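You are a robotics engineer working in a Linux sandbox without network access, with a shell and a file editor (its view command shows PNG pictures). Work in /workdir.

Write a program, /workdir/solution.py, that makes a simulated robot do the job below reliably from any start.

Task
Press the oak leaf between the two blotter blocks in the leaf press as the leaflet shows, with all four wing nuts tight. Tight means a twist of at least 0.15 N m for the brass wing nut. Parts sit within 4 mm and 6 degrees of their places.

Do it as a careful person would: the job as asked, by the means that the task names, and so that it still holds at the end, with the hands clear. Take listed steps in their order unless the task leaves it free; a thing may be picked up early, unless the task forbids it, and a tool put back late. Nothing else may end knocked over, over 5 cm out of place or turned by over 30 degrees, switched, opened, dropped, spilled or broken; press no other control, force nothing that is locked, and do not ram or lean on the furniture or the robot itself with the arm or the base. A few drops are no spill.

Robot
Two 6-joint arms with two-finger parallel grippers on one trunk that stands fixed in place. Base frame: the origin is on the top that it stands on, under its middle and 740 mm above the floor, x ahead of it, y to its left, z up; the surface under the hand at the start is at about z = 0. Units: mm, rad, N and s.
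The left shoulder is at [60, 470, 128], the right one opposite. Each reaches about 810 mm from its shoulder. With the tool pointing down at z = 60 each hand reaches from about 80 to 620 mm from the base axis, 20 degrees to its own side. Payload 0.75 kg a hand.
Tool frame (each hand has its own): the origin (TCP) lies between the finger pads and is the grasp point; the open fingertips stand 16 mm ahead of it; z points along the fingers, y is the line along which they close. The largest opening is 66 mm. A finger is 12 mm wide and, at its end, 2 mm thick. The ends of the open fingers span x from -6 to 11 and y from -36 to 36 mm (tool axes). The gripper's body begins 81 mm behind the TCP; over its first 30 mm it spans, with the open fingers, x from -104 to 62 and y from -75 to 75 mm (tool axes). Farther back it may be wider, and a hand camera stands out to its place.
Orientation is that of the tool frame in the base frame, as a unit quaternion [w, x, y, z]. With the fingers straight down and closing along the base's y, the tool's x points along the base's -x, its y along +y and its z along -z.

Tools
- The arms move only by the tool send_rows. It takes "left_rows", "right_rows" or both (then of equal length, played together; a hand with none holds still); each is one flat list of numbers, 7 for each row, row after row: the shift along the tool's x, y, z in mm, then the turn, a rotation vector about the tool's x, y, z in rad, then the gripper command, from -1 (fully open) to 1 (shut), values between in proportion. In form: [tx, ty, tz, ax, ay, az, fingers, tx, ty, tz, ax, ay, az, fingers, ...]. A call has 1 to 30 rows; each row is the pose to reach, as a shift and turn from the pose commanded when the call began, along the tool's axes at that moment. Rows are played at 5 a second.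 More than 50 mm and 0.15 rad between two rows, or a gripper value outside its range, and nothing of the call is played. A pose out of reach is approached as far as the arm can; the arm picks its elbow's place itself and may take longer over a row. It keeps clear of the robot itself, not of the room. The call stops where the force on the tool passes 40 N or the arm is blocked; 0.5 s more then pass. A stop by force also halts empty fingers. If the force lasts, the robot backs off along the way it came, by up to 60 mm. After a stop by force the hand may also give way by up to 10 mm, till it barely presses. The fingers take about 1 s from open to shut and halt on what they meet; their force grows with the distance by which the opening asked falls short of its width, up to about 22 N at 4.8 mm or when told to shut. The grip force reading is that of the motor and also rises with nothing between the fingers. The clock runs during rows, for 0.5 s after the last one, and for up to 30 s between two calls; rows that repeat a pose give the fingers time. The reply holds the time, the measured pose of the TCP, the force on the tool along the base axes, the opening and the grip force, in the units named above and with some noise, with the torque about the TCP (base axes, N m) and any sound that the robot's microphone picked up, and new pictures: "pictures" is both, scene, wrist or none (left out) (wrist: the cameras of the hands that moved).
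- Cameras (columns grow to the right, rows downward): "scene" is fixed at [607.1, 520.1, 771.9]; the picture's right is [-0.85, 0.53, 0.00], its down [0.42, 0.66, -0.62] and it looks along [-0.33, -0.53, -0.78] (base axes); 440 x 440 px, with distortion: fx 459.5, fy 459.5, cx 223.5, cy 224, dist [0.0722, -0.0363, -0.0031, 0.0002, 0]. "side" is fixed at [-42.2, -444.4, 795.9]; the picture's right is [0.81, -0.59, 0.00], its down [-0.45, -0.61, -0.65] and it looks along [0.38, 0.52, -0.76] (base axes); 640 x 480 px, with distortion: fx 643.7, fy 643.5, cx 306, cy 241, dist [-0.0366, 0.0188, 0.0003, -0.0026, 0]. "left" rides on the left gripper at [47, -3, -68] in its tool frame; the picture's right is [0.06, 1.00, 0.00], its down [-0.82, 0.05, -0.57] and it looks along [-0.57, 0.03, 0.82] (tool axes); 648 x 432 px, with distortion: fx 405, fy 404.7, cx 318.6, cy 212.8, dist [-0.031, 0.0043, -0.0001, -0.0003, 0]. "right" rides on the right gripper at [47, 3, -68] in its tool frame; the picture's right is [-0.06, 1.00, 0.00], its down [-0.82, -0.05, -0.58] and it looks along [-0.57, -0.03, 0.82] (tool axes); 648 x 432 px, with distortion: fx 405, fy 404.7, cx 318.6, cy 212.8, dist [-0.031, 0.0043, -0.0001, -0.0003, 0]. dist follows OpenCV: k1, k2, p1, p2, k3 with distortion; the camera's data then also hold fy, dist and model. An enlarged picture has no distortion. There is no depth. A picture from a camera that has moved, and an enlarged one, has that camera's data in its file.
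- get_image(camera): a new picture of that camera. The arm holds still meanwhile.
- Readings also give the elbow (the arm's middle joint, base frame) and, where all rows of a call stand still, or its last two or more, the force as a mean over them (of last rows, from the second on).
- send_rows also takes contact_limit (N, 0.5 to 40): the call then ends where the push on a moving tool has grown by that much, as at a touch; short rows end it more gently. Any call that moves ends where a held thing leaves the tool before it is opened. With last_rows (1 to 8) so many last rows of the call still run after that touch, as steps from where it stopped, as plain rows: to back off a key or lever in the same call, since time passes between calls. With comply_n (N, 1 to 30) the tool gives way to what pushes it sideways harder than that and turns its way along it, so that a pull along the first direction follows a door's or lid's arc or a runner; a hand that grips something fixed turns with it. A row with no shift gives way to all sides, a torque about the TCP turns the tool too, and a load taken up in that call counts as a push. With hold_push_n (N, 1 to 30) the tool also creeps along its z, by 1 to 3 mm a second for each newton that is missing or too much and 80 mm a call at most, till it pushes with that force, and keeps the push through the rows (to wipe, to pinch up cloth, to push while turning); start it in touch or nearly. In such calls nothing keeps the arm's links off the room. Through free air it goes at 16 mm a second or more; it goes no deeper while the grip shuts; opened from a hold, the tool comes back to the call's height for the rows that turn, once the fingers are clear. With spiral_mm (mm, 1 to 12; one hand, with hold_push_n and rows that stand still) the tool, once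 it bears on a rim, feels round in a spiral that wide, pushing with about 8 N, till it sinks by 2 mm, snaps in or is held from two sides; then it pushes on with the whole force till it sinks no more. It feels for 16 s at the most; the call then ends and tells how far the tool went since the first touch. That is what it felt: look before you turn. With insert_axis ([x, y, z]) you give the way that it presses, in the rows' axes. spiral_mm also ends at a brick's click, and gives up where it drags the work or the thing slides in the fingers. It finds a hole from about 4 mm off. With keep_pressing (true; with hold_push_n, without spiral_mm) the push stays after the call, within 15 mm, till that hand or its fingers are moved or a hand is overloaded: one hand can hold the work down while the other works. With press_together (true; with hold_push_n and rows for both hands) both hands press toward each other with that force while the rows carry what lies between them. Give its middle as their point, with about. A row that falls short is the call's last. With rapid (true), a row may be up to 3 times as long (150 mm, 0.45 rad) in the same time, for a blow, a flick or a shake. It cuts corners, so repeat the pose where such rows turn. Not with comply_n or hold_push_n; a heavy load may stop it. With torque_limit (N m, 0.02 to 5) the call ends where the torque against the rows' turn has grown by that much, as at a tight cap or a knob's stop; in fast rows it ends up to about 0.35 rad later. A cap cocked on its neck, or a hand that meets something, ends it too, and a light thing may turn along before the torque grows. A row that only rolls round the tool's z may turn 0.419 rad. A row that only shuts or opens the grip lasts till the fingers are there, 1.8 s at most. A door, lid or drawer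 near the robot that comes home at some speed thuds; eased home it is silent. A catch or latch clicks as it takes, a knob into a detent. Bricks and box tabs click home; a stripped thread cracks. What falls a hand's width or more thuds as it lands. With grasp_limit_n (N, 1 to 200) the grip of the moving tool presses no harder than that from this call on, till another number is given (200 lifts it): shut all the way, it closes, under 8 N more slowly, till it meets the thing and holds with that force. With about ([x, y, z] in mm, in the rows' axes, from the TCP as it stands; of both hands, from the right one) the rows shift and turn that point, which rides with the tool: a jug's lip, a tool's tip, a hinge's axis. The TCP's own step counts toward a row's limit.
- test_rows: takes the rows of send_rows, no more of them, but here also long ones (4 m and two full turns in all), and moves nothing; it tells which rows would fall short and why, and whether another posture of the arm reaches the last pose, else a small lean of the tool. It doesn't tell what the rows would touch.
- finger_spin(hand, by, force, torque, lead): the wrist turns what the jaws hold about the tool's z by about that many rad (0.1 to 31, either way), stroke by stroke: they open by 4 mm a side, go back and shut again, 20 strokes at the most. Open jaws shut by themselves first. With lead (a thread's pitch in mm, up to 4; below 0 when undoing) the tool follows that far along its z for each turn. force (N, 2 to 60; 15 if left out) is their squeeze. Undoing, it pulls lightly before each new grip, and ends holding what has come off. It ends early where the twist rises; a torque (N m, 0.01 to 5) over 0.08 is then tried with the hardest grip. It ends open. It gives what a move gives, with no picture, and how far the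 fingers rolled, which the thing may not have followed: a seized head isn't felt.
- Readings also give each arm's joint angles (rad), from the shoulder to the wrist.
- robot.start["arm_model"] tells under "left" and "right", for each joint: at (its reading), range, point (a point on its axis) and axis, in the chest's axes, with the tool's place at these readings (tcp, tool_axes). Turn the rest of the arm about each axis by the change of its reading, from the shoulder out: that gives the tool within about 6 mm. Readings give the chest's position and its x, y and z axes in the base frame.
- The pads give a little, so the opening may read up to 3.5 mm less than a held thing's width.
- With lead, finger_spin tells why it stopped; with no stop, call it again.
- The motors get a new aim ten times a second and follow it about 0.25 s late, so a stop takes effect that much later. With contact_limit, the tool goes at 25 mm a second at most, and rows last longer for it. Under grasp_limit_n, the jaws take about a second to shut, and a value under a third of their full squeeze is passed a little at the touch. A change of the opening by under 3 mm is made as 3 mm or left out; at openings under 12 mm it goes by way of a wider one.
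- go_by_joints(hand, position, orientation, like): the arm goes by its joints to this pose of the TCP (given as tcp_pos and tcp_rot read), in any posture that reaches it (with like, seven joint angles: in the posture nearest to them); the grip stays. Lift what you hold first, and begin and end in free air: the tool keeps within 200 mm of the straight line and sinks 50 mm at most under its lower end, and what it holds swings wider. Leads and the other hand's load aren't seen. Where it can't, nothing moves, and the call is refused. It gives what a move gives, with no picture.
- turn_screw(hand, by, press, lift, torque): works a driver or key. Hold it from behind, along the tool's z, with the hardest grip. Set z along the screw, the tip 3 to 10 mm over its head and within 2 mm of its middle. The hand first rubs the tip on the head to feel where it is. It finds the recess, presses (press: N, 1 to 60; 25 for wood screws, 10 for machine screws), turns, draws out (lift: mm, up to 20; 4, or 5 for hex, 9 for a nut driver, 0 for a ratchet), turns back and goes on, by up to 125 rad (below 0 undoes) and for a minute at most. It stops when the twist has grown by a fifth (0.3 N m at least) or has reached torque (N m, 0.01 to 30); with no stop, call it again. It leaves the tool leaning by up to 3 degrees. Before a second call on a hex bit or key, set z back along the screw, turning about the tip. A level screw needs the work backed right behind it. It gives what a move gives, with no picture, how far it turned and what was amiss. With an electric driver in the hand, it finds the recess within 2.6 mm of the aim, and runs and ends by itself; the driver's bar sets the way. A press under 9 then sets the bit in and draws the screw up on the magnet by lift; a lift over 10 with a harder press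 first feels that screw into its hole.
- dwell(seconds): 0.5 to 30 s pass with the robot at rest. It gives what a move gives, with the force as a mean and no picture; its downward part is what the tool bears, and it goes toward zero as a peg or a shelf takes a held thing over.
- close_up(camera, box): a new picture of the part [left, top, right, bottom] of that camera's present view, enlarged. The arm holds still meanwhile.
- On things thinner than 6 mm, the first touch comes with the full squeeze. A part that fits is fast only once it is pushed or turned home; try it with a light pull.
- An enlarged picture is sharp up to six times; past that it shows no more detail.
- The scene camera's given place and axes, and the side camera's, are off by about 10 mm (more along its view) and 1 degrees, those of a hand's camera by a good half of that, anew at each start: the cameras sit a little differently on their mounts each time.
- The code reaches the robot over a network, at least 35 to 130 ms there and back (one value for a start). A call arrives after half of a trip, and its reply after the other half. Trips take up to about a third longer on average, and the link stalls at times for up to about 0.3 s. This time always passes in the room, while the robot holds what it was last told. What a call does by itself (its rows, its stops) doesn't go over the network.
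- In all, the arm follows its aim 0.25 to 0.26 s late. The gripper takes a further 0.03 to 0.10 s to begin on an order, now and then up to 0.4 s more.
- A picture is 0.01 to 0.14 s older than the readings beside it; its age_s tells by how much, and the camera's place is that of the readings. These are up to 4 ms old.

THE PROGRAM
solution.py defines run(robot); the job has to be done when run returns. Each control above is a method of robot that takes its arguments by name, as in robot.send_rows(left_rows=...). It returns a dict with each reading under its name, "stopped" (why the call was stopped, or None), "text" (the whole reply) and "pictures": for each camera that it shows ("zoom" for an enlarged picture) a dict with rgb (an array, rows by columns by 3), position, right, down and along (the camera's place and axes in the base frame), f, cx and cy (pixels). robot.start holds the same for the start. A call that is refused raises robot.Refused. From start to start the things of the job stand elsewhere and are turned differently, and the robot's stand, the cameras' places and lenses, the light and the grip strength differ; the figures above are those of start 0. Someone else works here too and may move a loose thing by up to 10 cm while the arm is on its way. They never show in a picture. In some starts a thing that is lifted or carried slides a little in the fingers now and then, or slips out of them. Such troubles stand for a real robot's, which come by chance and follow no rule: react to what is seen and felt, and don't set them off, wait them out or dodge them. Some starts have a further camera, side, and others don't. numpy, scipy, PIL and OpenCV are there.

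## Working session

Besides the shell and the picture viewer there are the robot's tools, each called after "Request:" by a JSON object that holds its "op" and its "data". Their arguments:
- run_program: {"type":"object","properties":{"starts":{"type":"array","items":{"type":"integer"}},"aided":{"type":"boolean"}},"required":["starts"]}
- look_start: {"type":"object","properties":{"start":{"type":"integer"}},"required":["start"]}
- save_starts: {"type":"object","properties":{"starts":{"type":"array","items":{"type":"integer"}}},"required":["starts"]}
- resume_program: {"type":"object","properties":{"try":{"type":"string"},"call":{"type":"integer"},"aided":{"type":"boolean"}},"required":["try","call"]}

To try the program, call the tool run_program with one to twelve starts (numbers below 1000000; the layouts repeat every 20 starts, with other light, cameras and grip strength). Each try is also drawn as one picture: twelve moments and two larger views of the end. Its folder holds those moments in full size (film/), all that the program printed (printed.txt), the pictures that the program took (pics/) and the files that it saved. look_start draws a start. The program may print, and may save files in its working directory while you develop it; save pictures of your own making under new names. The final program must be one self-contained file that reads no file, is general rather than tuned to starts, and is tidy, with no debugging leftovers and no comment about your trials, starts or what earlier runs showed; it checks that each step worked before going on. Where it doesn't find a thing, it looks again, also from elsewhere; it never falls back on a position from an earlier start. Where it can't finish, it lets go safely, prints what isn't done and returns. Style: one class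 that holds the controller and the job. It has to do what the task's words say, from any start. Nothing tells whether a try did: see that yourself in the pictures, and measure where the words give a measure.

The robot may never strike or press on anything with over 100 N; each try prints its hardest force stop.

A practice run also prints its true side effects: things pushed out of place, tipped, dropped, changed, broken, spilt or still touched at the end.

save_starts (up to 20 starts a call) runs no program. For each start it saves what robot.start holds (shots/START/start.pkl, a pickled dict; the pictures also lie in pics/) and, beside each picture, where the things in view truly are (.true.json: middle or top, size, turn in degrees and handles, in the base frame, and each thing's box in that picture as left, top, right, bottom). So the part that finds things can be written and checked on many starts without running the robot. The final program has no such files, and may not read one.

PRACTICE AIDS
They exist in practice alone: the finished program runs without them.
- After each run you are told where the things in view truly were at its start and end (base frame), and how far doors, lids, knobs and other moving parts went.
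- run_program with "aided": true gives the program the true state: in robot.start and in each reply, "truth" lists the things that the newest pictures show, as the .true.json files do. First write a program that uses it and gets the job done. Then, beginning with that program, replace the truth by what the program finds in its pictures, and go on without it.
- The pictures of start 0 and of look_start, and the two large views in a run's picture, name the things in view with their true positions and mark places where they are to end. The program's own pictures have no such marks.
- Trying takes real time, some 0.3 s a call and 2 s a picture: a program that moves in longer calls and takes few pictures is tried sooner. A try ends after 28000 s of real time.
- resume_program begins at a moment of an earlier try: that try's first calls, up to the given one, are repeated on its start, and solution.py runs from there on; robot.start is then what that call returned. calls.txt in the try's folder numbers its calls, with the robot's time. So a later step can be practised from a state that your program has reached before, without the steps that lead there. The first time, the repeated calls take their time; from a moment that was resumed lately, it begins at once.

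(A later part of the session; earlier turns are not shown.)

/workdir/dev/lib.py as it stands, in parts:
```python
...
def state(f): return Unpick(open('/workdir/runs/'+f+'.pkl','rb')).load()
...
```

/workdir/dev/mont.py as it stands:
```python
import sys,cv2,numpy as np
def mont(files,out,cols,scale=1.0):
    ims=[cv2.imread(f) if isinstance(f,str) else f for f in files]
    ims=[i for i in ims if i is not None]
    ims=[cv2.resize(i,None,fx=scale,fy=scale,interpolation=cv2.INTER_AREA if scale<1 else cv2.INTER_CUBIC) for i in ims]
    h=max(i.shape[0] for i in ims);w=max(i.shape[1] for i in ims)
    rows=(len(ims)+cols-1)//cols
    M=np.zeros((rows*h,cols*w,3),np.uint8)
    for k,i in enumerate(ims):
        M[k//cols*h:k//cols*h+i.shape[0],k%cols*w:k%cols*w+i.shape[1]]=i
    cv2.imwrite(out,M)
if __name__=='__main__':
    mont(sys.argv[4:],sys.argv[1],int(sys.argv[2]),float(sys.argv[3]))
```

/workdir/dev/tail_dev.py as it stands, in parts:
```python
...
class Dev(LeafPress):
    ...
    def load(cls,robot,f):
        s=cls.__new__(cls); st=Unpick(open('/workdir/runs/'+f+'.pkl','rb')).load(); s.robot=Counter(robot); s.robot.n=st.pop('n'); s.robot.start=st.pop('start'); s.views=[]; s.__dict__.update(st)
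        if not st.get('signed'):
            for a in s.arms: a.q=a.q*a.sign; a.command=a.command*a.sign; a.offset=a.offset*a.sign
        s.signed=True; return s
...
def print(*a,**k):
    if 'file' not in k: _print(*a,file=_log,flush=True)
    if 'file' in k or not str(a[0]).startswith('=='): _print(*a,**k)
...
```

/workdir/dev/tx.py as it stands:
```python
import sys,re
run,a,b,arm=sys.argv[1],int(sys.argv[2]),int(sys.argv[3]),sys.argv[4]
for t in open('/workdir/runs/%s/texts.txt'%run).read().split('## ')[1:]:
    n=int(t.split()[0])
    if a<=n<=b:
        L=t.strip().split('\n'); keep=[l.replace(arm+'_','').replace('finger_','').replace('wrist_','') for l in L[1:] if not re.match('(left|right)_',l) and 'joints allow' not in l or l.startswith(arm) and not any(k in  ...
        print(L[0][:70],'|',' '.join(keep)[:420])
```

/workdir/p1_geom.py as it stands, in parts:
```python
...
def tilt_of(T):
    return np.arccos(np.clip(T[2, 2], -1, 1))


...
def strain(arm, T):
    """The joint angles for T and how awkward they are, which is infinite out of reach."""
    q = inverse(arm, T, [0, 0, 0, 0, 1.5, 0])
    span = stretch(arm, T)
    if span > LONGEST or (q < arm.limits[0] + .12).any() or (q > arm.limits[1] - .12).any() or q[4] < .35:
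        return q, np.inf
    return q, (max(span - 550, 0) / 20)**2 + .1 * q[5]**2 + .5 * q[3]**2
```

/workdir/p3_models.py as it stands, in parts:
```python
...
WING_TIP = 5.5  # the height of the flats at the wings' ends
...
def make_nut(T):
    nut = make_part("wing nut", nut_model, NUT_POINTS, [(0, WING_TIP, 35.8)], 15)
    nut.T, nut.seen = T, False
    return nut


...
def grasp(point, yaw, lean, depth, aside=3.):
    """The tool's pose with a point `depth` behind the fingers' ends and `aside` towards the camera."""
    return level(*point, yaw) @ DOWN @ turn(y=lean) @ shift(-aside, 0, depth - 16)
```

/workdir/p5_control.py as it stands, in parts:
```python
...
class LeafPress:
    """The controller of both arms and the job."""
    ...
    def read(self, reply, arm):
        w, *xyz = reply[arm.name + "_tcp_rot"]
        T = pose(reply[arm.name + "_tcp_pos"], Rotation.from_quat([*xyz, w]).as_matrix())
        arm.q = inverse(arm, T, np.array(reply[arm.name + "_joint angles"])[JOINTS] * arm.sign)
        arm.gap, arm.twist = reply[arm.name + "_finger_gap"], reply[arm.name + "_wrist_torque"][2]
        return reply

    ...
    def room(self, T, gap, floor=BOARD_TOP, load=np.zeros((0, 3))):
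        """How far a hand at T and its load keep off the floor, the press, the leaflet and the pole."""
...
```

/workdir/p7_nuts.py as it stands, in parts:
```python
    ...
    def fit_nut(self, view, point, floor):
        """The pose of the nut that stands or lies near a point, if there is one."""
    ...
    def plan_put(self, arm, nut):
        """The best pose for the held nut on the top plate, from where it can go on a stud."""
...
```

View /tmp/m.png

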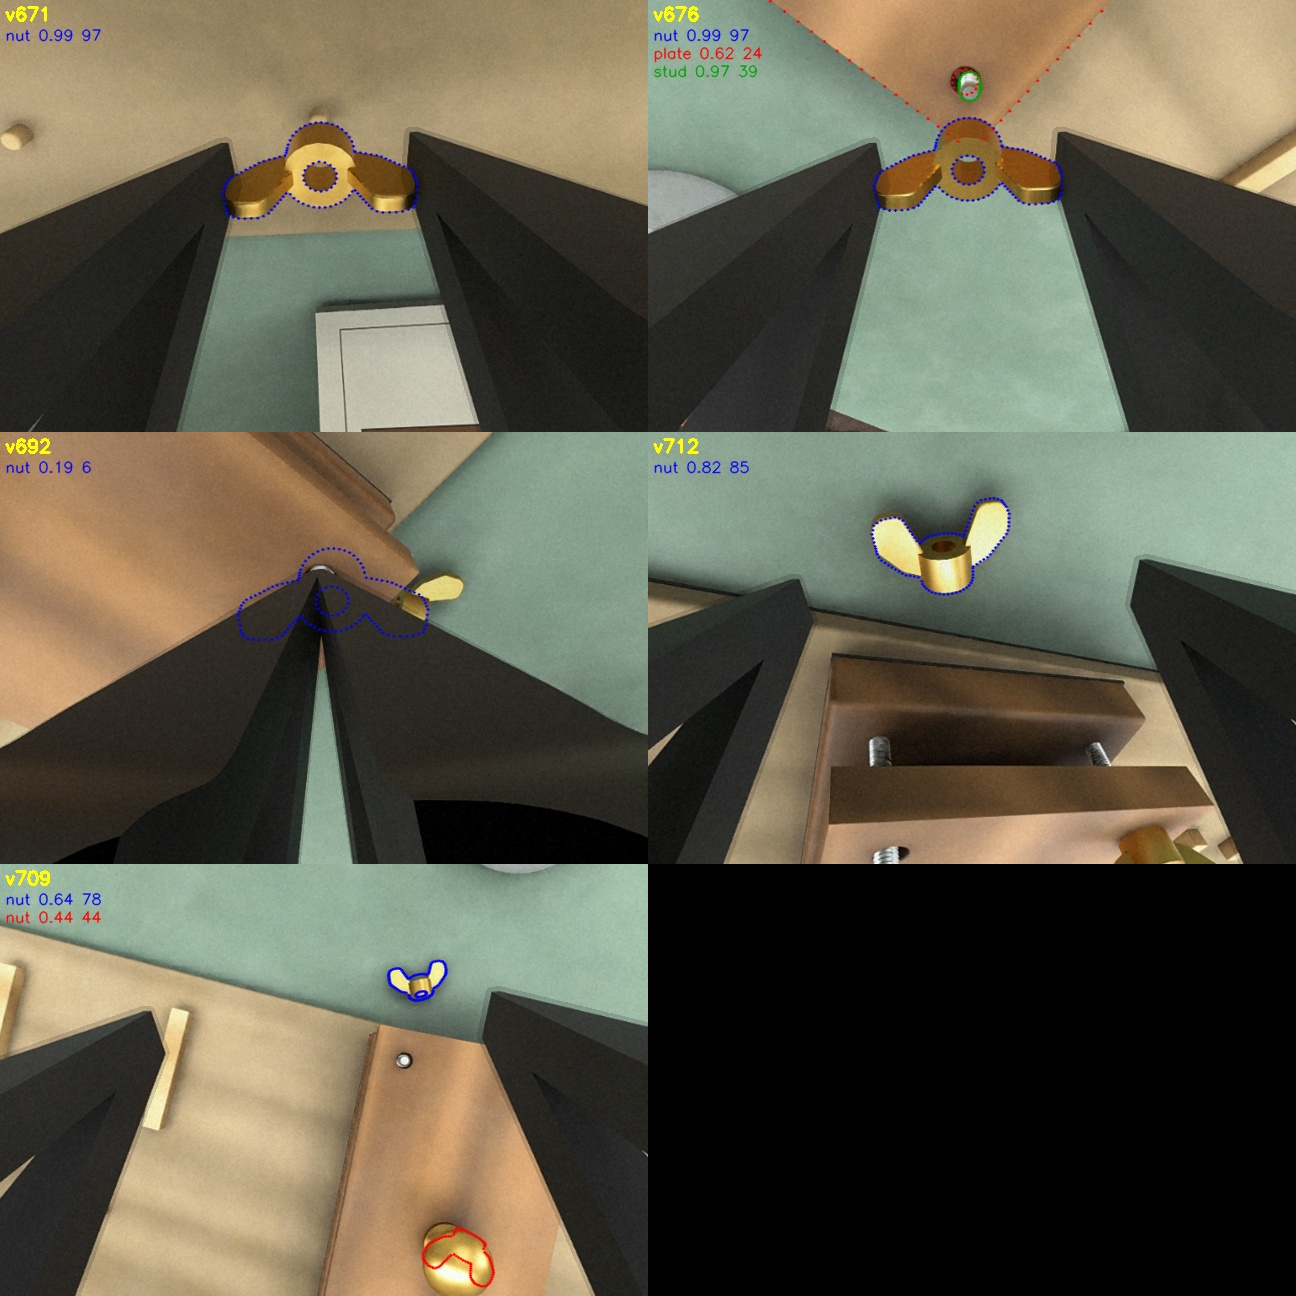

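```bash
cd /workdir && for f in runs/046_start{0,18,7,10,11}/log.txt runs/043_start{0,9,19}/log.txt; do echo $f; grep -A4 " stud [0-3]" $f | grep -E "stud|hover|sunk|rolled" | cut -c1-45 | paste - - - - ; done; grep -h "tighten [0-3]" runs/046_start{0,18,10}/log.txt
```

```text
runs/046_start0/log.txt
 stud 3 0.84 [-0.59 -0.22 -0.06]	 hover [ 0.93 -0.65 -7.24  0.26  0.77  0.14]	 sunk [ 0.36 -0.55  0.9  -0.08  0.12 -0.2 ]	 rolled [-1.01  1.09 -3.68] 35.3 5.1913070069
 stud 1 0.84 [-0.6  -0.55  0.03]	 hover [ 0.33  0.11 -4.6  -0.21  0.08 -0.03]	 sunk [ 0.45 -0.04  2.33 -0.44 -0.62 -0.03]	 rolled [-0.96  0.59 -3.07] 35.3 5.1950229088
 stud 2 0.89 [-1.18  0.31  0.09]	 hover [ 0.13 -0.05 -5.19 -0.04  0.42  0.2 ]	 sunk [-0.43  0.04  2.21 -0.63 -0.36  0.31]	 rolled [-1.25 -0.23 -3.26] 35.1 5.1843515365
 stud 0 0.68 [-1.17  0.74  0.05]	 hover [ 0.27 -0.17 -2.38  0.01  0.12 -0.15]	 sunk [-0.33  0.06  2.06 -0.3  -0.37 -0.15]	 rolled [ 0.52  0.83 -2.17] 35.1 5.1943217327
runs/046_start18/log.txt
 stud 1 0.88 [ 0.6  -0.46 -0.02]	 hover [ 0.96 -0.14 -2.51 -0.01  1.04 -0.03]	 sunk [-1.26  0.93  0.92 -0.41  0.16 -0.03]	 rolled [-0.89 -0.94 -2.63] 35.1 5.1921857309
 stud 2 0.85 [ 1.02 -0.42 -0.03]	 hover [ 0.17 -0.08 -3.56 -0.1   0.75  0.  ]	 sunk [ 0.17 -0.1   0.58 -0.39  0.55  0.  ]	 rolled [-1.26  0.57 -2.25] 35.3 5.1874741572
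 stud 3 0.98 [ 0.2  -0.83 -0.07]	 hover [ 0.04 -0.41 -4.29  0.39  0.43  0.13]	 sunk [-0.59  0.13  0.88  0.08 -0.39  0.29]	 rolled [ 0.88  1.04 -2.1 ] 35.3 5.1862104638
 stud 0 0.99 [-0.68 -1.09  0.07]	 hover [ 0.6  -0.51 -6.23  0.15  0.63 -0.02]	 sunk [-0.56  0.08  1.58 -0.53 -0.64 -0.11]	 rolled [ 0.59  0.95 -2.95] 35.3 5.1865721920
runs/046_start7/log.txt
 stud 2 0.88 [-0.21  1.    0.03]	 hover [-0.55  0.87 -3.    0.13 -0.01  0.27]	 sunk [-0.56  0.65  0.22 -0.06 -0.18  0.27]	 rolled [-1.31 -0.04 -2.59] 35.3 5.1917471932
runs/046_start10/log.txt
 stud 2 0.98 [ 0.85  1.17 -0.02]	 hover [  0.41   0.26 -11.06   0.19   0.52   	 sunk [ 0.14 -0.17  1.57 -0.56 -0.54  0.21]	 rolled [-0.93  0.36 -2.84] 35.3 5.1848807912
 stud 1 0.9 [0.06 0.79 0.01]	 hover [ 0.36 -0.12 -4.9   0.54  0.33  0.04]	 sunk [ 0.01  0.15  1.57  0.22 -0.43  0.05]	 rolled [-0.91  0.63 -2.52] 35.3 5.1883006842
 stud 0 0.86 [-0.62  1.18 -0.09]	 hover [ 0.61 -0.29 -5.61  0.15  0.52 -0.  ]	 sunk [-0.45  0.08  1.25 -0.43 -0.57  0.  ]	 rolled [ 1.15  0.92 -2.7 ] 35.3 5.1926373182
 stud 3 0.94 [-0.24  0.45 -0.  ]	 hover [ 0.24 -0.46 -6.08  0.04  0.5  -0.04]	 sunk [ 1.01  0.46  1.09 -0.52 -0.24 -0.04]	 rolled [ 0.34  0.58 -2.6 ] 35.3 5.1900280527
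runs/046_start11/log.txt
 stud 0 1.0 [ 0.67 -0.3  -0.04]	 hover [-0.73  0.14 -3.98 -0.09  0.21  0.17]	 sunk [-1.22 -0.38  1.88 -0.38 -0.29  0.11]	 rolled [ 0.45  1.46 -2.67] 35.2 5.1931276218
 stud 3 0.9 [ 1.02  0.47 -0.07]	 hover [ 0.16 -0.16 -1.42 -0.48  1.11  0.05]	 sunk [-0.14 -0.53  1.09 -0.44  0.52  0.17]	 rolled [-1.11  1.38 -2.62] 35.2 5.1988614820
 stud 1 0.91 [ 0.46 -0.05 -0.04]	 hover [ 0.08 -0.29 -0.56 -0.23  1.11 -0.26]	 sunk [ 0.02 -0.64  0.34 -0.23  1.11 -0.26]	 rolled [-1.33  1.24 -1.07] 35.2 5.1953341318
 stud 2 0.98 [ 0.93 -0.96  0.04]	 hover [ 0.7   0.39 -3.53 -0.14  1.03 -0.03]	 sunk [ 2.88 -0.3  -1.   -0.09  1.18  0.08]	 rolled [ 0.05 -0.93 -5.51] 0.0 1.58218214116
runs/043_start0/log.txt
 stud 3 0.78 [-1.01  0.36 -2.45]	 hover [ 0.42  0.14 -3.9   0.24  0.26  0.09]	 sunk [ 0.27 -0.02  0.87  0.03  0.1   0.08]	 stud 1 0.82 [-0.96  0.89  0.2 ]
 hover [ 0.49  0.37 -3.39  0.53  0.67  0.18]	 sunk [-0.31  0.21  2.04  0.31 -0.02 -0.18]	 rolled [-0.91  0.45 -3.32] 35.1 2.5874362514	 stud 2 0.98 [ 1.06 -0.62  0.49]
 hover [ 0.29 -0.41 -1.94  0.7   0.37  0.08]	 sunk [-0.27  0.04  2.88  0.25 -0.13  0.44]	 rolled [-1.56  0.07 -3.76] 35.1 2.5963186858	 stud 0 1.0 [ 0.79 -1.5   1.24]
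 hover [ 0.04 -0.3  -1.6  -0.38  0.55  0.21]	 sunk [ 0.44 -0.07  2.65 -0.78  0.45  0.21]	 rolled [ 0.77  0.99 -3.59] 35.3 2.5668330048	
runs/043_start9/log.txt
 stud 3 0.91 [-0.52  0.63  0.56]	 hover [ 0.39 -0.09 -4.54  0.36  0.3   0.  ]	 sunk [-0.46  0.29  2.38 -0.31 -0.63 -0.15]	 rolled [ 0.6   1.41 -2.73] 35.3 2.5791813241
 stud 2 0.96 [0.27 0.7  0.62]	 hover [ 0.06 -0.02 -1.1  -0.04  0.2  -0.07]	 sunk [ 0.65  0.36  1.88 -0.23  0.03 -0.07]	 rolled [-0.85 -0.32 -4.18] 35.3 2.5561227229
 stud 1 0.94 [ 0.04  0.13 -0.49]	 hover [ 0.53 -0.05 -2.02  0.25  0.38  0.01]	 sunk [-0.16  0.28  0.63 -0.07 -0.1   0.01]	 rolled [-1.31 -0.02 -2.6 ] 35.3 2.5596242235
 stud 0 0.91 [-1.43  0.28 -0.03]	 hover [ 0.18 -0.46 -4.31  0.5   0.75  0.05]	 sunk [-0.29 -0.14  1.8  -0.02 -0.04  0.06]	 rolled [ 1.24  0.6  -2.64] 35.0 2.5777631112
runs/043_start19/log.txt
 stud 3 0.91 [ 0.5  -0.33  1.72]	 hover [ 0.98 -0.24 -4.92 -0.02  0.7  -0.06]	 sunk [-0.02 -0.07  2.6  -0.8  -0.29  0.1 ]	 rolled [ 0.94  1.34 -3.45] 35.4 2.6190182882
 stud 0 0.92 [0.6  0.28 1.19]	 hover [-0.1  -0.2  -6.44  0.19  0.24 -0.05]	 sunk [ 1.39  0.77  2.2  -0.5  -0.35 -0.04]	 rolled [ 0.35  1.01 -3.4 ] 35.1 2.6066918210
 stud 2 0.82 [-1.43 -0.14 -1.18]	 hover [-0.05 -0.09 -3.91  0.09  0.18 -0.13]	 sunk [ 1.07 -0.45 -0.82  0.17  0.32 -0.13]	 rolled [-0.73  1.12 -2.15] 35.1 2.5797536073
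 stud 1 0.92 [-1.09 -0.97 -1.04]	 hover [-0.6  -0.55 -4.02  0.05  0.11 -0.32]	 sunk [-0.4  -0.49 -0.19 -0.1  -0.18 -0.32]	 rolled [-1.54  0.32 -1.53] 35.4 2.5659192618
  tighten 0 35.19 -> 36.72 False
  tighten 2 35.17 -> 36.68 False
  tighten 1 35.17 -> 36.64 False
  tighten 3 35.19 -> 36.62 False
  tighten 0 36.72 -> 38.15 False
  tighten 2 36.67 -> 38.03 False
  tighten 1 36.63 -> 38.00 False
  tighten 3 36.60 -> 38.02 False
  tighten 0 38.14 -> 38.17 True
  tighten 2 38.02 -> 38.36 True
  tighten 1 38.01 -> 38.26 True
  tighten 3 38.01 -> 38.56 True
  tighten 0 38.17 -> 38.21 True
  tighten 2 38.37 -> 38.61 True
  tighten 1 38.27 -> 38.40 True
  tighten 0 35.19 -> 36.65 False
  tighten 2 35.18 -> 36.69 False
  tighten 1 35.18 -> 36.66 False
  tighten 3 35.19 -> 36.61 False
  tighten 0 36.66 -> 38.08 False
  tighten 2 36.70 -> 38.13 False
  tighten 1 36.67 -> 38.04 False
  tighten 3 36.60 -> 38.09 False
  tighten 0 38.08 -> 38.11 True
  tighten 2 38.12 -> 38.41 True
  tighten 1 38.04 -> 38.14 True
  tighten 3 38.10 -> 38.61 True
  tighten 0 38.11 -> 38.12 True
  tighten 2 38.42 -> 38.67 True
  tighten 1 38.15 -> 38.16 True
  tighten 3 38.63 -> 38.74 True
  tighten 0 38.12 -> 38.15 True
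  tighten 0 35.19 -> 36.70 False
  tighten 2 35.18 -> 36.66 False
  tighten 1 35.18 -> 36.61 False
  tighten 3 35.19 -> 36.69 False
  tighten 0 36.70 -> 38.17 False
  tighten 2 36.66 -> 38.05 False
  tighten 1 36.62 -> 38.07 False
  tighten 3 36.69 -> 38.09 False
  tighten 0 38.17 -> 38.43 True
  tighten 2 38.05 -> 38.17 True
  tighten 1 38.08 -> 38.49 True
  tighten 3 38.10 -> 38.16 True
  tighten 0 38.43 -> 38.47 True
  tighten 2 38.17 -> 38.24 True
```

```bash
cd /workdir && python3 - <<'E'
import cv2,numpy as np
a=np.load('runs/046_start7/v472.npz')['rgb'][:,:,::-1]; b=cv2.imread('runs/046_start7/v472.jpg'); c=cv2.imread('runs/046_start7/v450.jpg'); d=cv2.imread('runs/046_start7/v420.jpg')
cv2.imwrite('/tmp/m.png',np.vstack([np.hstack([a,b]),np.hstack([c,d])]))
E
```

```text
(no output)
```

View /tmp/m.png

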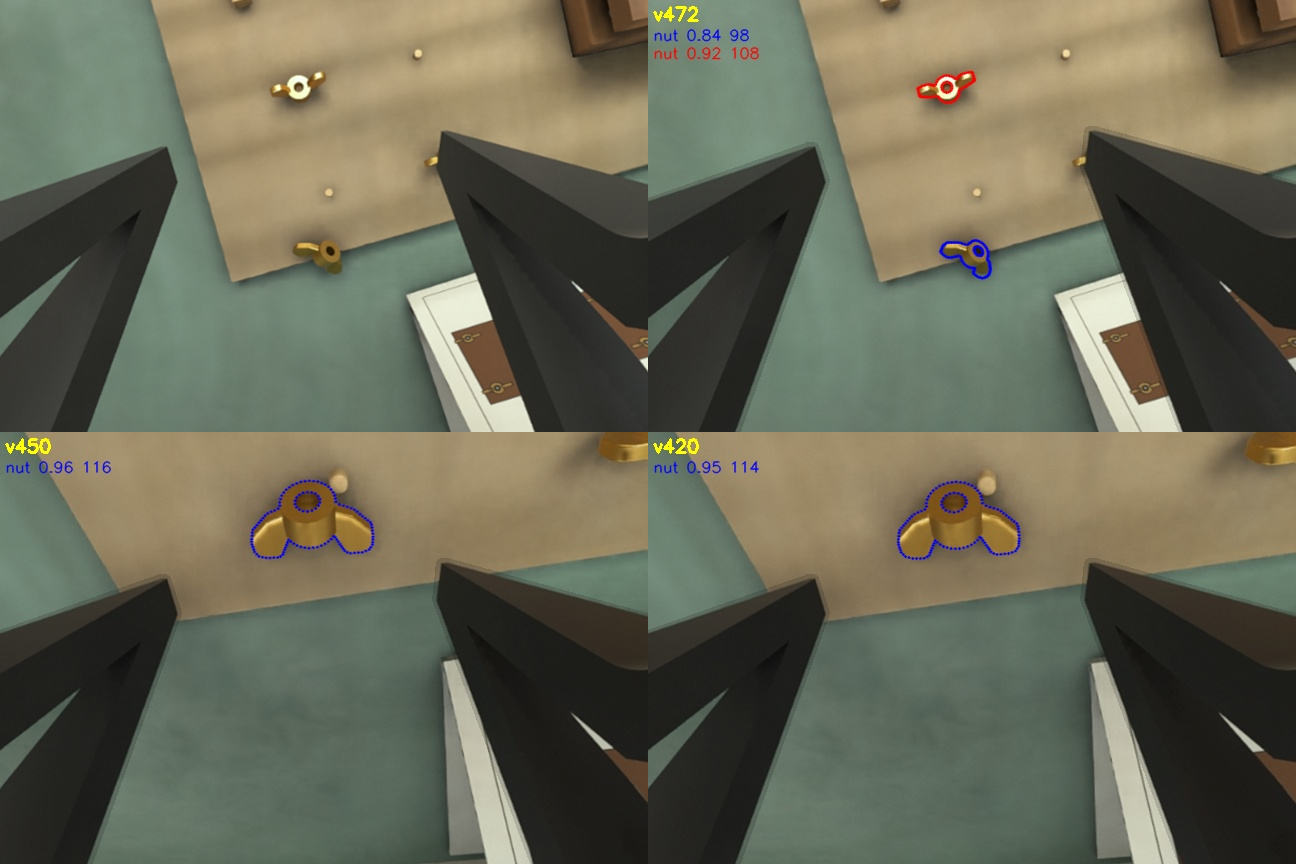

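```bash
cd /workdir && python3 - <<'E'
import cv2,numpy as np
ims=[]
for n in ('v287','v335','v381'):
    a=np.load(f'runs/046_start6/{n}.npz')['rgb'][:,:,::-1]; b=cv2.imread(f'runs/046_start6/{n}.jpg')
    ims.append(np.hstack([cv2.resize(x[110:330,130:510],None,fx=1.7,fy=1.7,interpolation=cv2.INTER_CUBIC) for x in (a,b)]))
cv2.imwrite('/tmp/m.png',np.vstack(ims))
E
python3 dev/tx.py 046_start6 287 326 right | cut -c1-130
```

```text
287 get_image {'camera': 'right'} []  | taken
288 send_rows {} [2]  | time: 536.7 tcp_pos: [252.2, -7.2, 215.2] force: [-7.3, -8.5, -4.5] torque: [0.17, -0.22, -0.16] gap: 66.1
289 get_image {'camera': 'right'} []  | taken
290 send_rows {} [14]  | time: 540.6 tcp_pos: [232.8, -258.0, 253.9] force: [7.0, 8.3, 1.9] torque: [0.23, -0.14, -0.09] gap: 66.1
291 get_image {'camera': 'right'} []  | taken
292 send_rows {} [18]  | time: 547.2 tcp_pos: [231.6, -257.2, 110.8] force: [7.1, 7.7, -0.5] torque: [-0.17, 0.25, -0.04] gap: 66.
293 get_image {'camera': 'right'} []  | taken
294 send_rows {} [2]  | time: 549.1 tcp_pos: [231.5, -257.3, 110.6] force: [4.7, 5.3, -1.1] torque: [0.15, 0.0, 0.01] gap: 42.0 fo
295 send_rows {} [3]  | time: 550.4 tcp_pos: [231.6, -258.7, 80.5] force: [-0.3, 0.7, 4.8] torque: [-0.24, 0.14, 0.05] gap: 42.0 f
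296 send_rows {} [3]  | time: 551.6 tcp_pos: [232.1, -259.6, 66.8] force: [0.5, 0.4, 4.7] torque: [-0.29, 0.16, 0.07] gap: 42.0 fo
297 send_rows {} [1]  | time: 552.5 tcp_pos: [230.8, -260.5, 66.8] force: [-4.2, -4.3, -3.1] torque: [0.18, -0.26, 0.0] gap: 42.0 
298 send_rows {} [2]  | time: 553.5 tcp_pos: [231.0, -260.4, 66.9] force: [-3.9, -4.4, -2.3] torque: [0.17, -0.28, 0.01] gap: 42.0
299 send_rows {'grasp_limit_n': 200} [2]  | time: 554.8 tcp_pos: [231.2, -260.5, 67.0] force: [-1.1, -1.5, -0.4] torque: [0.13, -0
300 send_rows {} [3]  | time: 556.1 tcp_pos: [231.1, -259.7, 89.7] force: [0.7, 1.4, -9.4] torque: [0.21, -0.13, 0.02] gap: 31.1 f
301 send_rows {} [18]  | time: 560.5 tcp_pos: [254.3, -7.0, 135.6] force: [-7.6, -17.7, -6.6] torque: [0.26, -0.17, -0.02] gap: 31
302 get_image {'camera': 'right'} []  | taken
303 send_rows {} [3]  | time: 562.6 tcp_pos: [253.8, -6.7, 126.1] force: [0.1, -0.7, 1.3] torque: [-0.21, -0.02, 0.01] gap: 31.1 f
304 send_rows {} [1]  | time: 563.4 tcp_pos: [254.5, -7.4, 125.3] force: [-2.4, -4.6, -6.6] torque: [0.21, 0.06, 0.0] gap: 31.1 fo
305 send_rows {} [2]  | time: 564.5 tcp_pos: [254.5, -7.3, 125.5] force: [-1.0, -4.1, -5.5] torque: [0.16, 0.06, 0.03] gap: 31.1 f
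306 send_rows {} [1]  | time: 565.4 tcp_pos: [254.7, -7.0, 126.0] force: [-4.3, -9.3, -7.0] torque: [0.3, -0.04, -0.04] gap: 31.1 
307 send_rows {} [2]  | time: 566.5 tcp_pos: [254.7, -7.0, 126.1] force: [2.7, 3.9, -1.9] torque: [-0.2, 0.06, -0.03] gap: 31.1 fo
308 send_rows {} [4]  | time: 568.0 tcp_pos: [254.7, -6.8, 119.9] force: [3.6, 6.2, 12.5] torque: [-0.48, 0.05, 0.02] gap: 31.1 fo
309 send_rows {} [6]  | time: 569.8 tcp_pos: [254.8, -6.7, 119.6] force: [-0.4, -2.3, 22.9] torque: [-0.45, -0.05, 0.03] gap: 31.1
310 go_by_joints {'hand': 'right', 'position': [255.87058823620865, -4 | time: 570.7 tcp_pos: [255.1, -7.2, 119.7] force: [-1.5, -
311 send_rows {} [2]  | time: 571.8 tcp_pos: [255.4, -6.6, 129.3] force: [1.6, 3.3, -9.1] torque: [0.23, -0.2, 0.0] gap: 31.1 forc
312 send_rows {} [19]  | time: 576.4 tcp_pos: [232.1, -258.7, 94.3] force: [-0.5, 1.1, 2.2] torque: [-0.25, 0.13, 0.04] gap: 31.1 
313 send_rows {} [2]  | time: 577.4 tcp_pos: [231.9, -259.4, 85.0] force: [0.3, 0.1, 2.5] torque: [-0.2, 0.19, -0.01] gap: 31.1 fo
314 send_rows {} [3]  | time: 578.7 tcp_pos: [231.7, -259.6, 72.4] force: [0.9, 1.0, 7.3] torque: [-0.23, 0.38, -0.02] gap: 31.1 f
315 send_rows {} [1]  | time: 579.5 tcp_pos: [231.6, -259.6, 72.3] force: [3.7, 2.5, -7.1] torque: [0.32, -0.15, -0.03] gap: 31.1 
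316 send_rows {} [2]  | time: 580.6 tcp_pos: [231.6, -259.6, 72.5] force: [2.8, 1.9, -7.6] torque: [0.28, -0.12, -0.04] gap: 31.1 
317 go_by_joints {'hand': 'right', 'position': [234.85598375026328, -2 | time: 581.4 tcp_pos: [231.6, -259.6, 72.6] force: [1.0, 0
318 send_rows {'grasp_limit_n': 200} [2]  | time: 582.5 tcp_pos: [232.2, -259.7, 73.0] force: [0.2, 0.3, -5.2] torque: [0.16, -0.0
319 send_rows {'grasp_limit_n': 200} [2]  | time: 583.7 tcp_pos: [231.6, -258.9, 73.2] force: [1.3, 2.3, -4.2] torque: [-0.05, -0.
320 send_rows {} [3]  | time: 585.3 tcp_pos: [232.3, -258.4, 88.1] force: [1.9, 0.9, -5.6] torque: [0.11, -0.01, -0.01] gap: 42.0 
321 send_rows {} [3]  | time: 586.6 tcp_pos: [232.1, -257.3, 99.5] force: [0.7, 1.4, -7.0] torque: [0.16, -0.28, 0.06] gap: 42.0 f
322 send_rows {} [3]  | time: 587.9 tcp_pos: [232.5, -256.8, 127.0] force: [0.2, 1.9, -6.6] torque: [0.21, -0.24, 0.01] gap: 42.0 
323 send_rows {} [20]  | time: 592.6 tcp_pos: [258.2, -343.6, 199.4] force: [0.7, 1.2, -6.1] torque: [0.23, -0.21, -0.01] gap: 42.
324 send_rows {} [14]  | time: 596.2 tcp_pos: [258.1, -343.5, 200.4] force: [1.5, 1.0, -4.4] torque: [0.21, -0.16, 0.0] gap: 42.0 
325 get_image {'camera': 'left'} []  | taken
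326 send_rows {} [14]  | time: 600.2 tcp_pos: [258.5, -343.4, 201.3] force: [1.9, 1.1, -4.2] torque: [0.15, -0.16, -0.01] gap: 42.
```

View /tmp/m.png

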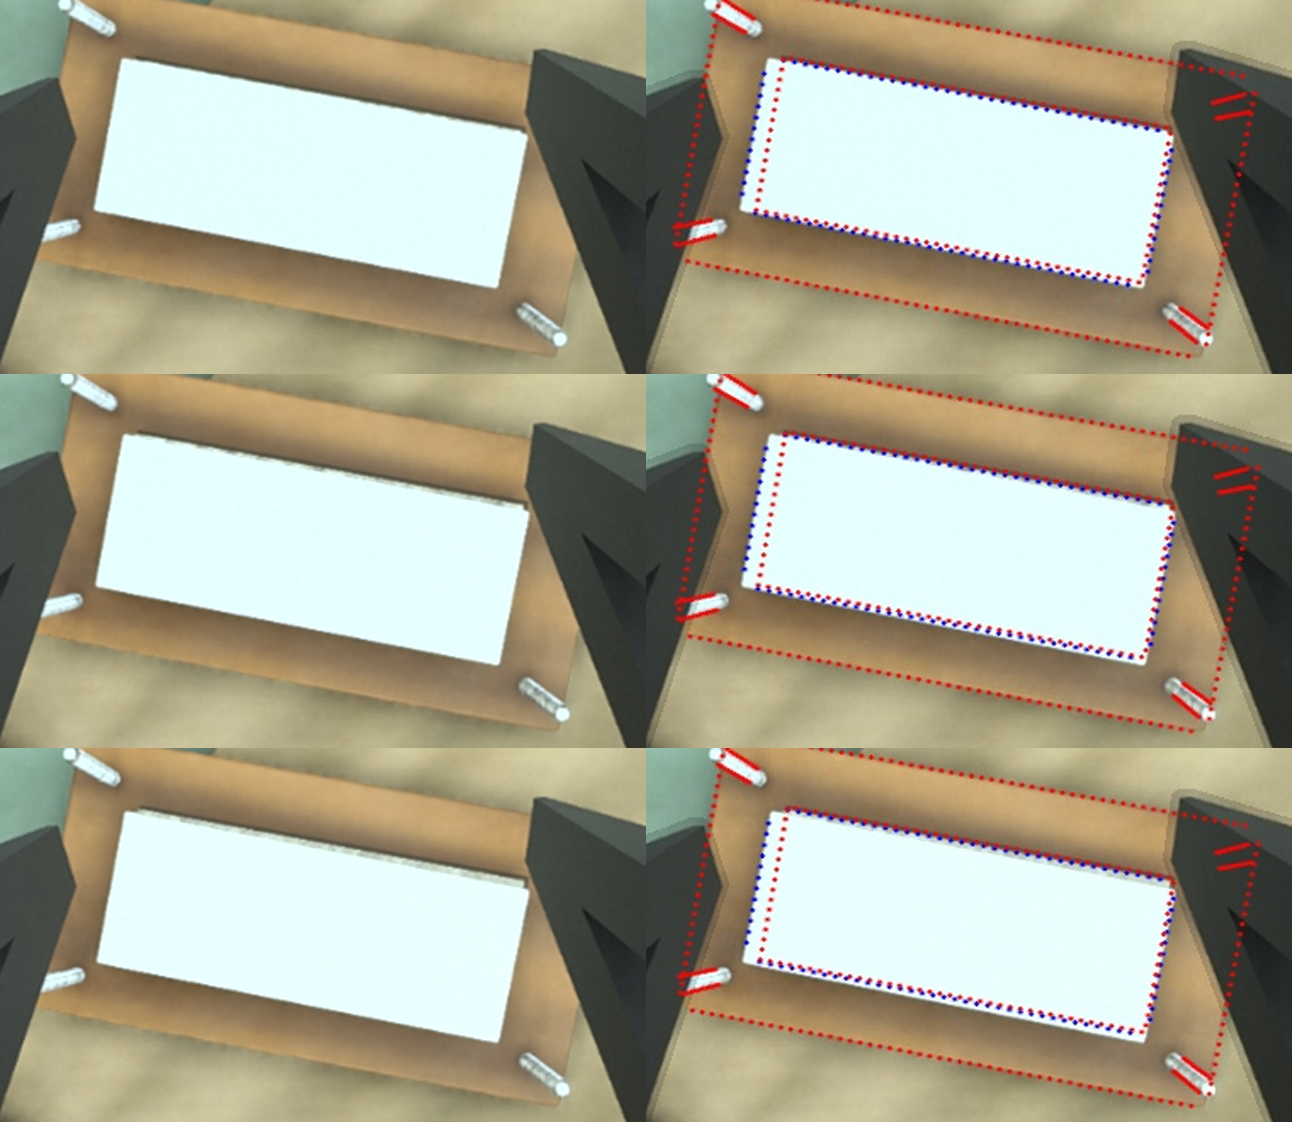

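```bash
cd /workdir && cat >> dev/lib.py <<'E'

def job(f):
    J=LeafPress.__new__(LeafPress); J.__dict__.update(state(f)); return J
E
cat > /tmp/c.py <<'E'
exec(open('/workdir/dev/lib.py').read())
import time
J=job('046_start11/c707')
print(J.right.limits, J.right.offset, J.left.offset, J.wall)
v=load('runs/046_start11/v712.npz')
T=J.fit_nut(v,np.array([125,-38,14.]),6.5); print(T)
for yaw,pitch in product((np.pi/2,-np.pi/2),np.radians(range(-120,121,10))):
    grip = grasp((0, 0, WING_TIP), yaw, pitch, 4.5,3)
    lean=np.pi - tilt_of(T @ grip)
    if lean<.8: print(round(yaw,1),round(np.degrees(pitch)),round(lean,2),*strain(J.right,T@grip),J.room(T@grip,46,-1))
# which pitches can be put?
for f in ('046_start11/c707','046_start7/c415'):
  J=job(f); J.loose=[]
  for arm in J.arms:
    out=[]
    for pitch in range(-120,91,10):
        nut=make_nut(np.eye(4)); nut.held=inv(grasp((0,0,WING_TIP),np.pi/2,np.radians(pitch),4.5,3))
        t=time.time()
        try: g,u=J.plan_put(arm,nut); out.append((pitch,round(np.degrees(tilt_of(g))),round(time.time()-t,1)))
        except Trouble: out.append((pitch,None,round(time.time()-t,1)))
    print(arm.name,out)
E
python3 /tmp/c.py
```

```text
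[[-3.05 -1.82  0.03 -3.05 -1.83 -3.05]
 [ 3.05  1.22  3.11  3.05  2.2   3.05]] [-0.01  0.   -0.    0.02  0.05 -0.09] [-0.02 -0.    0.01  0.05  0.   -0.05] 465.0
  nut? 0.89 0.89 [123.64 -37.69   8.48 -67.13  88.69]
[[  0.37   0.01  -0.93 123.64]
 [ -0.93   0.03  -0.37 -37.69]
 [  0.02   1.     0.02   8.48]
 [  0.     0.     0.     1.  ]]
1.6 50 0.68 [ 1.73  0.4   1.92 -0.9   0.9   1.96] 0.7898075691613541 -inf
1.6 60 0.5 [ 1.66  0.38  1.88 -0.66  0.87  1.7 ] 0.5055538955767663 -inf
1.6 70 0.33 [ 1.58  0.38  1.81 -0.41  0.89  1.44] 0.2910270787105418 -inf
1.6 80 0.15 [ 1.5   0.4   1.74 -0.18  0.96  1.22] 0.1643669596065588 -inf
1.6 90 0.03 [1.42 0.45 1.66 0.01 1.06 1.04] 0.10823765163069098 -inf
1.6 100 0.2 [1.36 0.51 1.57 0.16 1.2  0.91] 0.0959309039970982 -2.6622149604531944
1.6 110 0.37 [1.3  0.59 1.47 0.29 1.34 0.82] 0.1083144795569922 -13.191739227679214
1.6 120 0.55 [1.24 0.68 1.36 0.4  1.49 0.76] 0.13561987148088703 -36.258595599848896
-1.6 -120 0.55 [ 1.25  0.66  1.38  0.4   1.49 -2.38] 0.6444387890039739 -28.511050187938082
-1.6 -110 0.37 [ 1.3   0.58  1.48  0.29  1.34 -2.32] 0.5790495030696527 -inf
-1.6 -100 0.2 [ 1.37  0.5   1.58  0.17  1.19 -2.22] 0.5080995724476354 -inf
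-1.6 -90 0.03 [ 1.44  0.44  1.67  0.01  1.06 -2.09] 0.4368544574507719 -inf
-1.6 -80 0.15 [ 1.51  0.4   1.75 -0.18  0.95 -1.91] 0.38037529447904517 -inf
-1.6 -70 0.33 [ 1.59  0.38  1.83 -0.41  0.88 -1.68] 0.3657243982270637 -inf
-1.6 -60 0.5 [ 1.67  0.38  1.89 -0.66  0.86 -1.42] 0.42016083712373087 -inf
-1.6 -50 0.68 [ 1.75  0.41  1.93 -0.9   0.9  -1.16] 0.5443238747004273 -inf
left [(-120, None, 0.7), (-110, 20, 0.7), (-100, 10, 0.7), (-90, 10, 0.7), (-80, 10, 0.7), (-70, 0, 0.7), (-60, 10, 0.7), (-50, 0, 0.7), (-40, 0, 0.7), (-30, 0, 0.7), (-20, 0, 0.7), (-10, 0, 0.7), (0, 0, 0.7), (10, 0, 0.7), (20, 0, 0.7), (30, 0, 0.7), (40, 0, 0.7), (50, 0, 0.7), (60, 10, 0.7), (70, 10, 0.7), (80, 20, 0.7), (90, None, 0.7)]
right [(-120, None, 0.7), (-110, 20, 0.7), (-100, 10, 0.7), (-90, 10, 0.7), (-80, 0, 0.7), (-70, 0, 0.7), (-60, 0, 0.7), (-50, 0, 0.7), (-40, 0, 0.7), (-30, 0, 0.8), (-20, 0, 0.8), (-10, 0, 0.8), (0, 0, 0.8), (10, 0, 0.8), (20, 0, 0.8), (30, 0, 0.7), (40, 0, 0.7), (50, 0, 0.7), (60, 0, 0.7), (70, 10, 0.7), (80, 20, 0.7), (90, None, 0.7)]
left [(-120, None, 0.8), (-110, 20, 0.8), (-100, 10, 0.8), (-90, 10, 0.8), (-80, 0, 0.8), (-70, 0, 0.8), (-60, 0, 0.8), (-50, 0, 0.9), (-40, 0, 0.9), (-30, 0, 0.9), (-20, 0, 0.9), (-10, 0, 0.9), (0, 0, 0.9), (10, 0, 0.9), (20, 0, 0.9), (30, 0, 0.9), (40, 0, 0.9), (50, 0, 0.8), (60, 0, 0.8), (70, 10, 0.8), (80, 20, 0.8), (90, None, 0.8)]
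right [(-120, None, 0.8), (-110, 20, 0.8), (-100, 20, 0.8), (-90, 10, 0.8), (-80, 0, 0.9), (-70, 0, 0.9), (-60, 0, 0.9), (-50, 0, 0.9), (-40, 0, 0.9), (-30, 0, 0.9), (-20, 0, 1.0), (-10, 0, 1.0), (0, 0, 1.0), (10, 0, 1.0), (20, 0, 1.0), (30, 0, 1.0), (40, 0, 1.0), (50, 0, 1.2), (60, 0, 1.1), (70, 10, 0.9), (80, 20, 0.9), (90, None, 0.9)]
```

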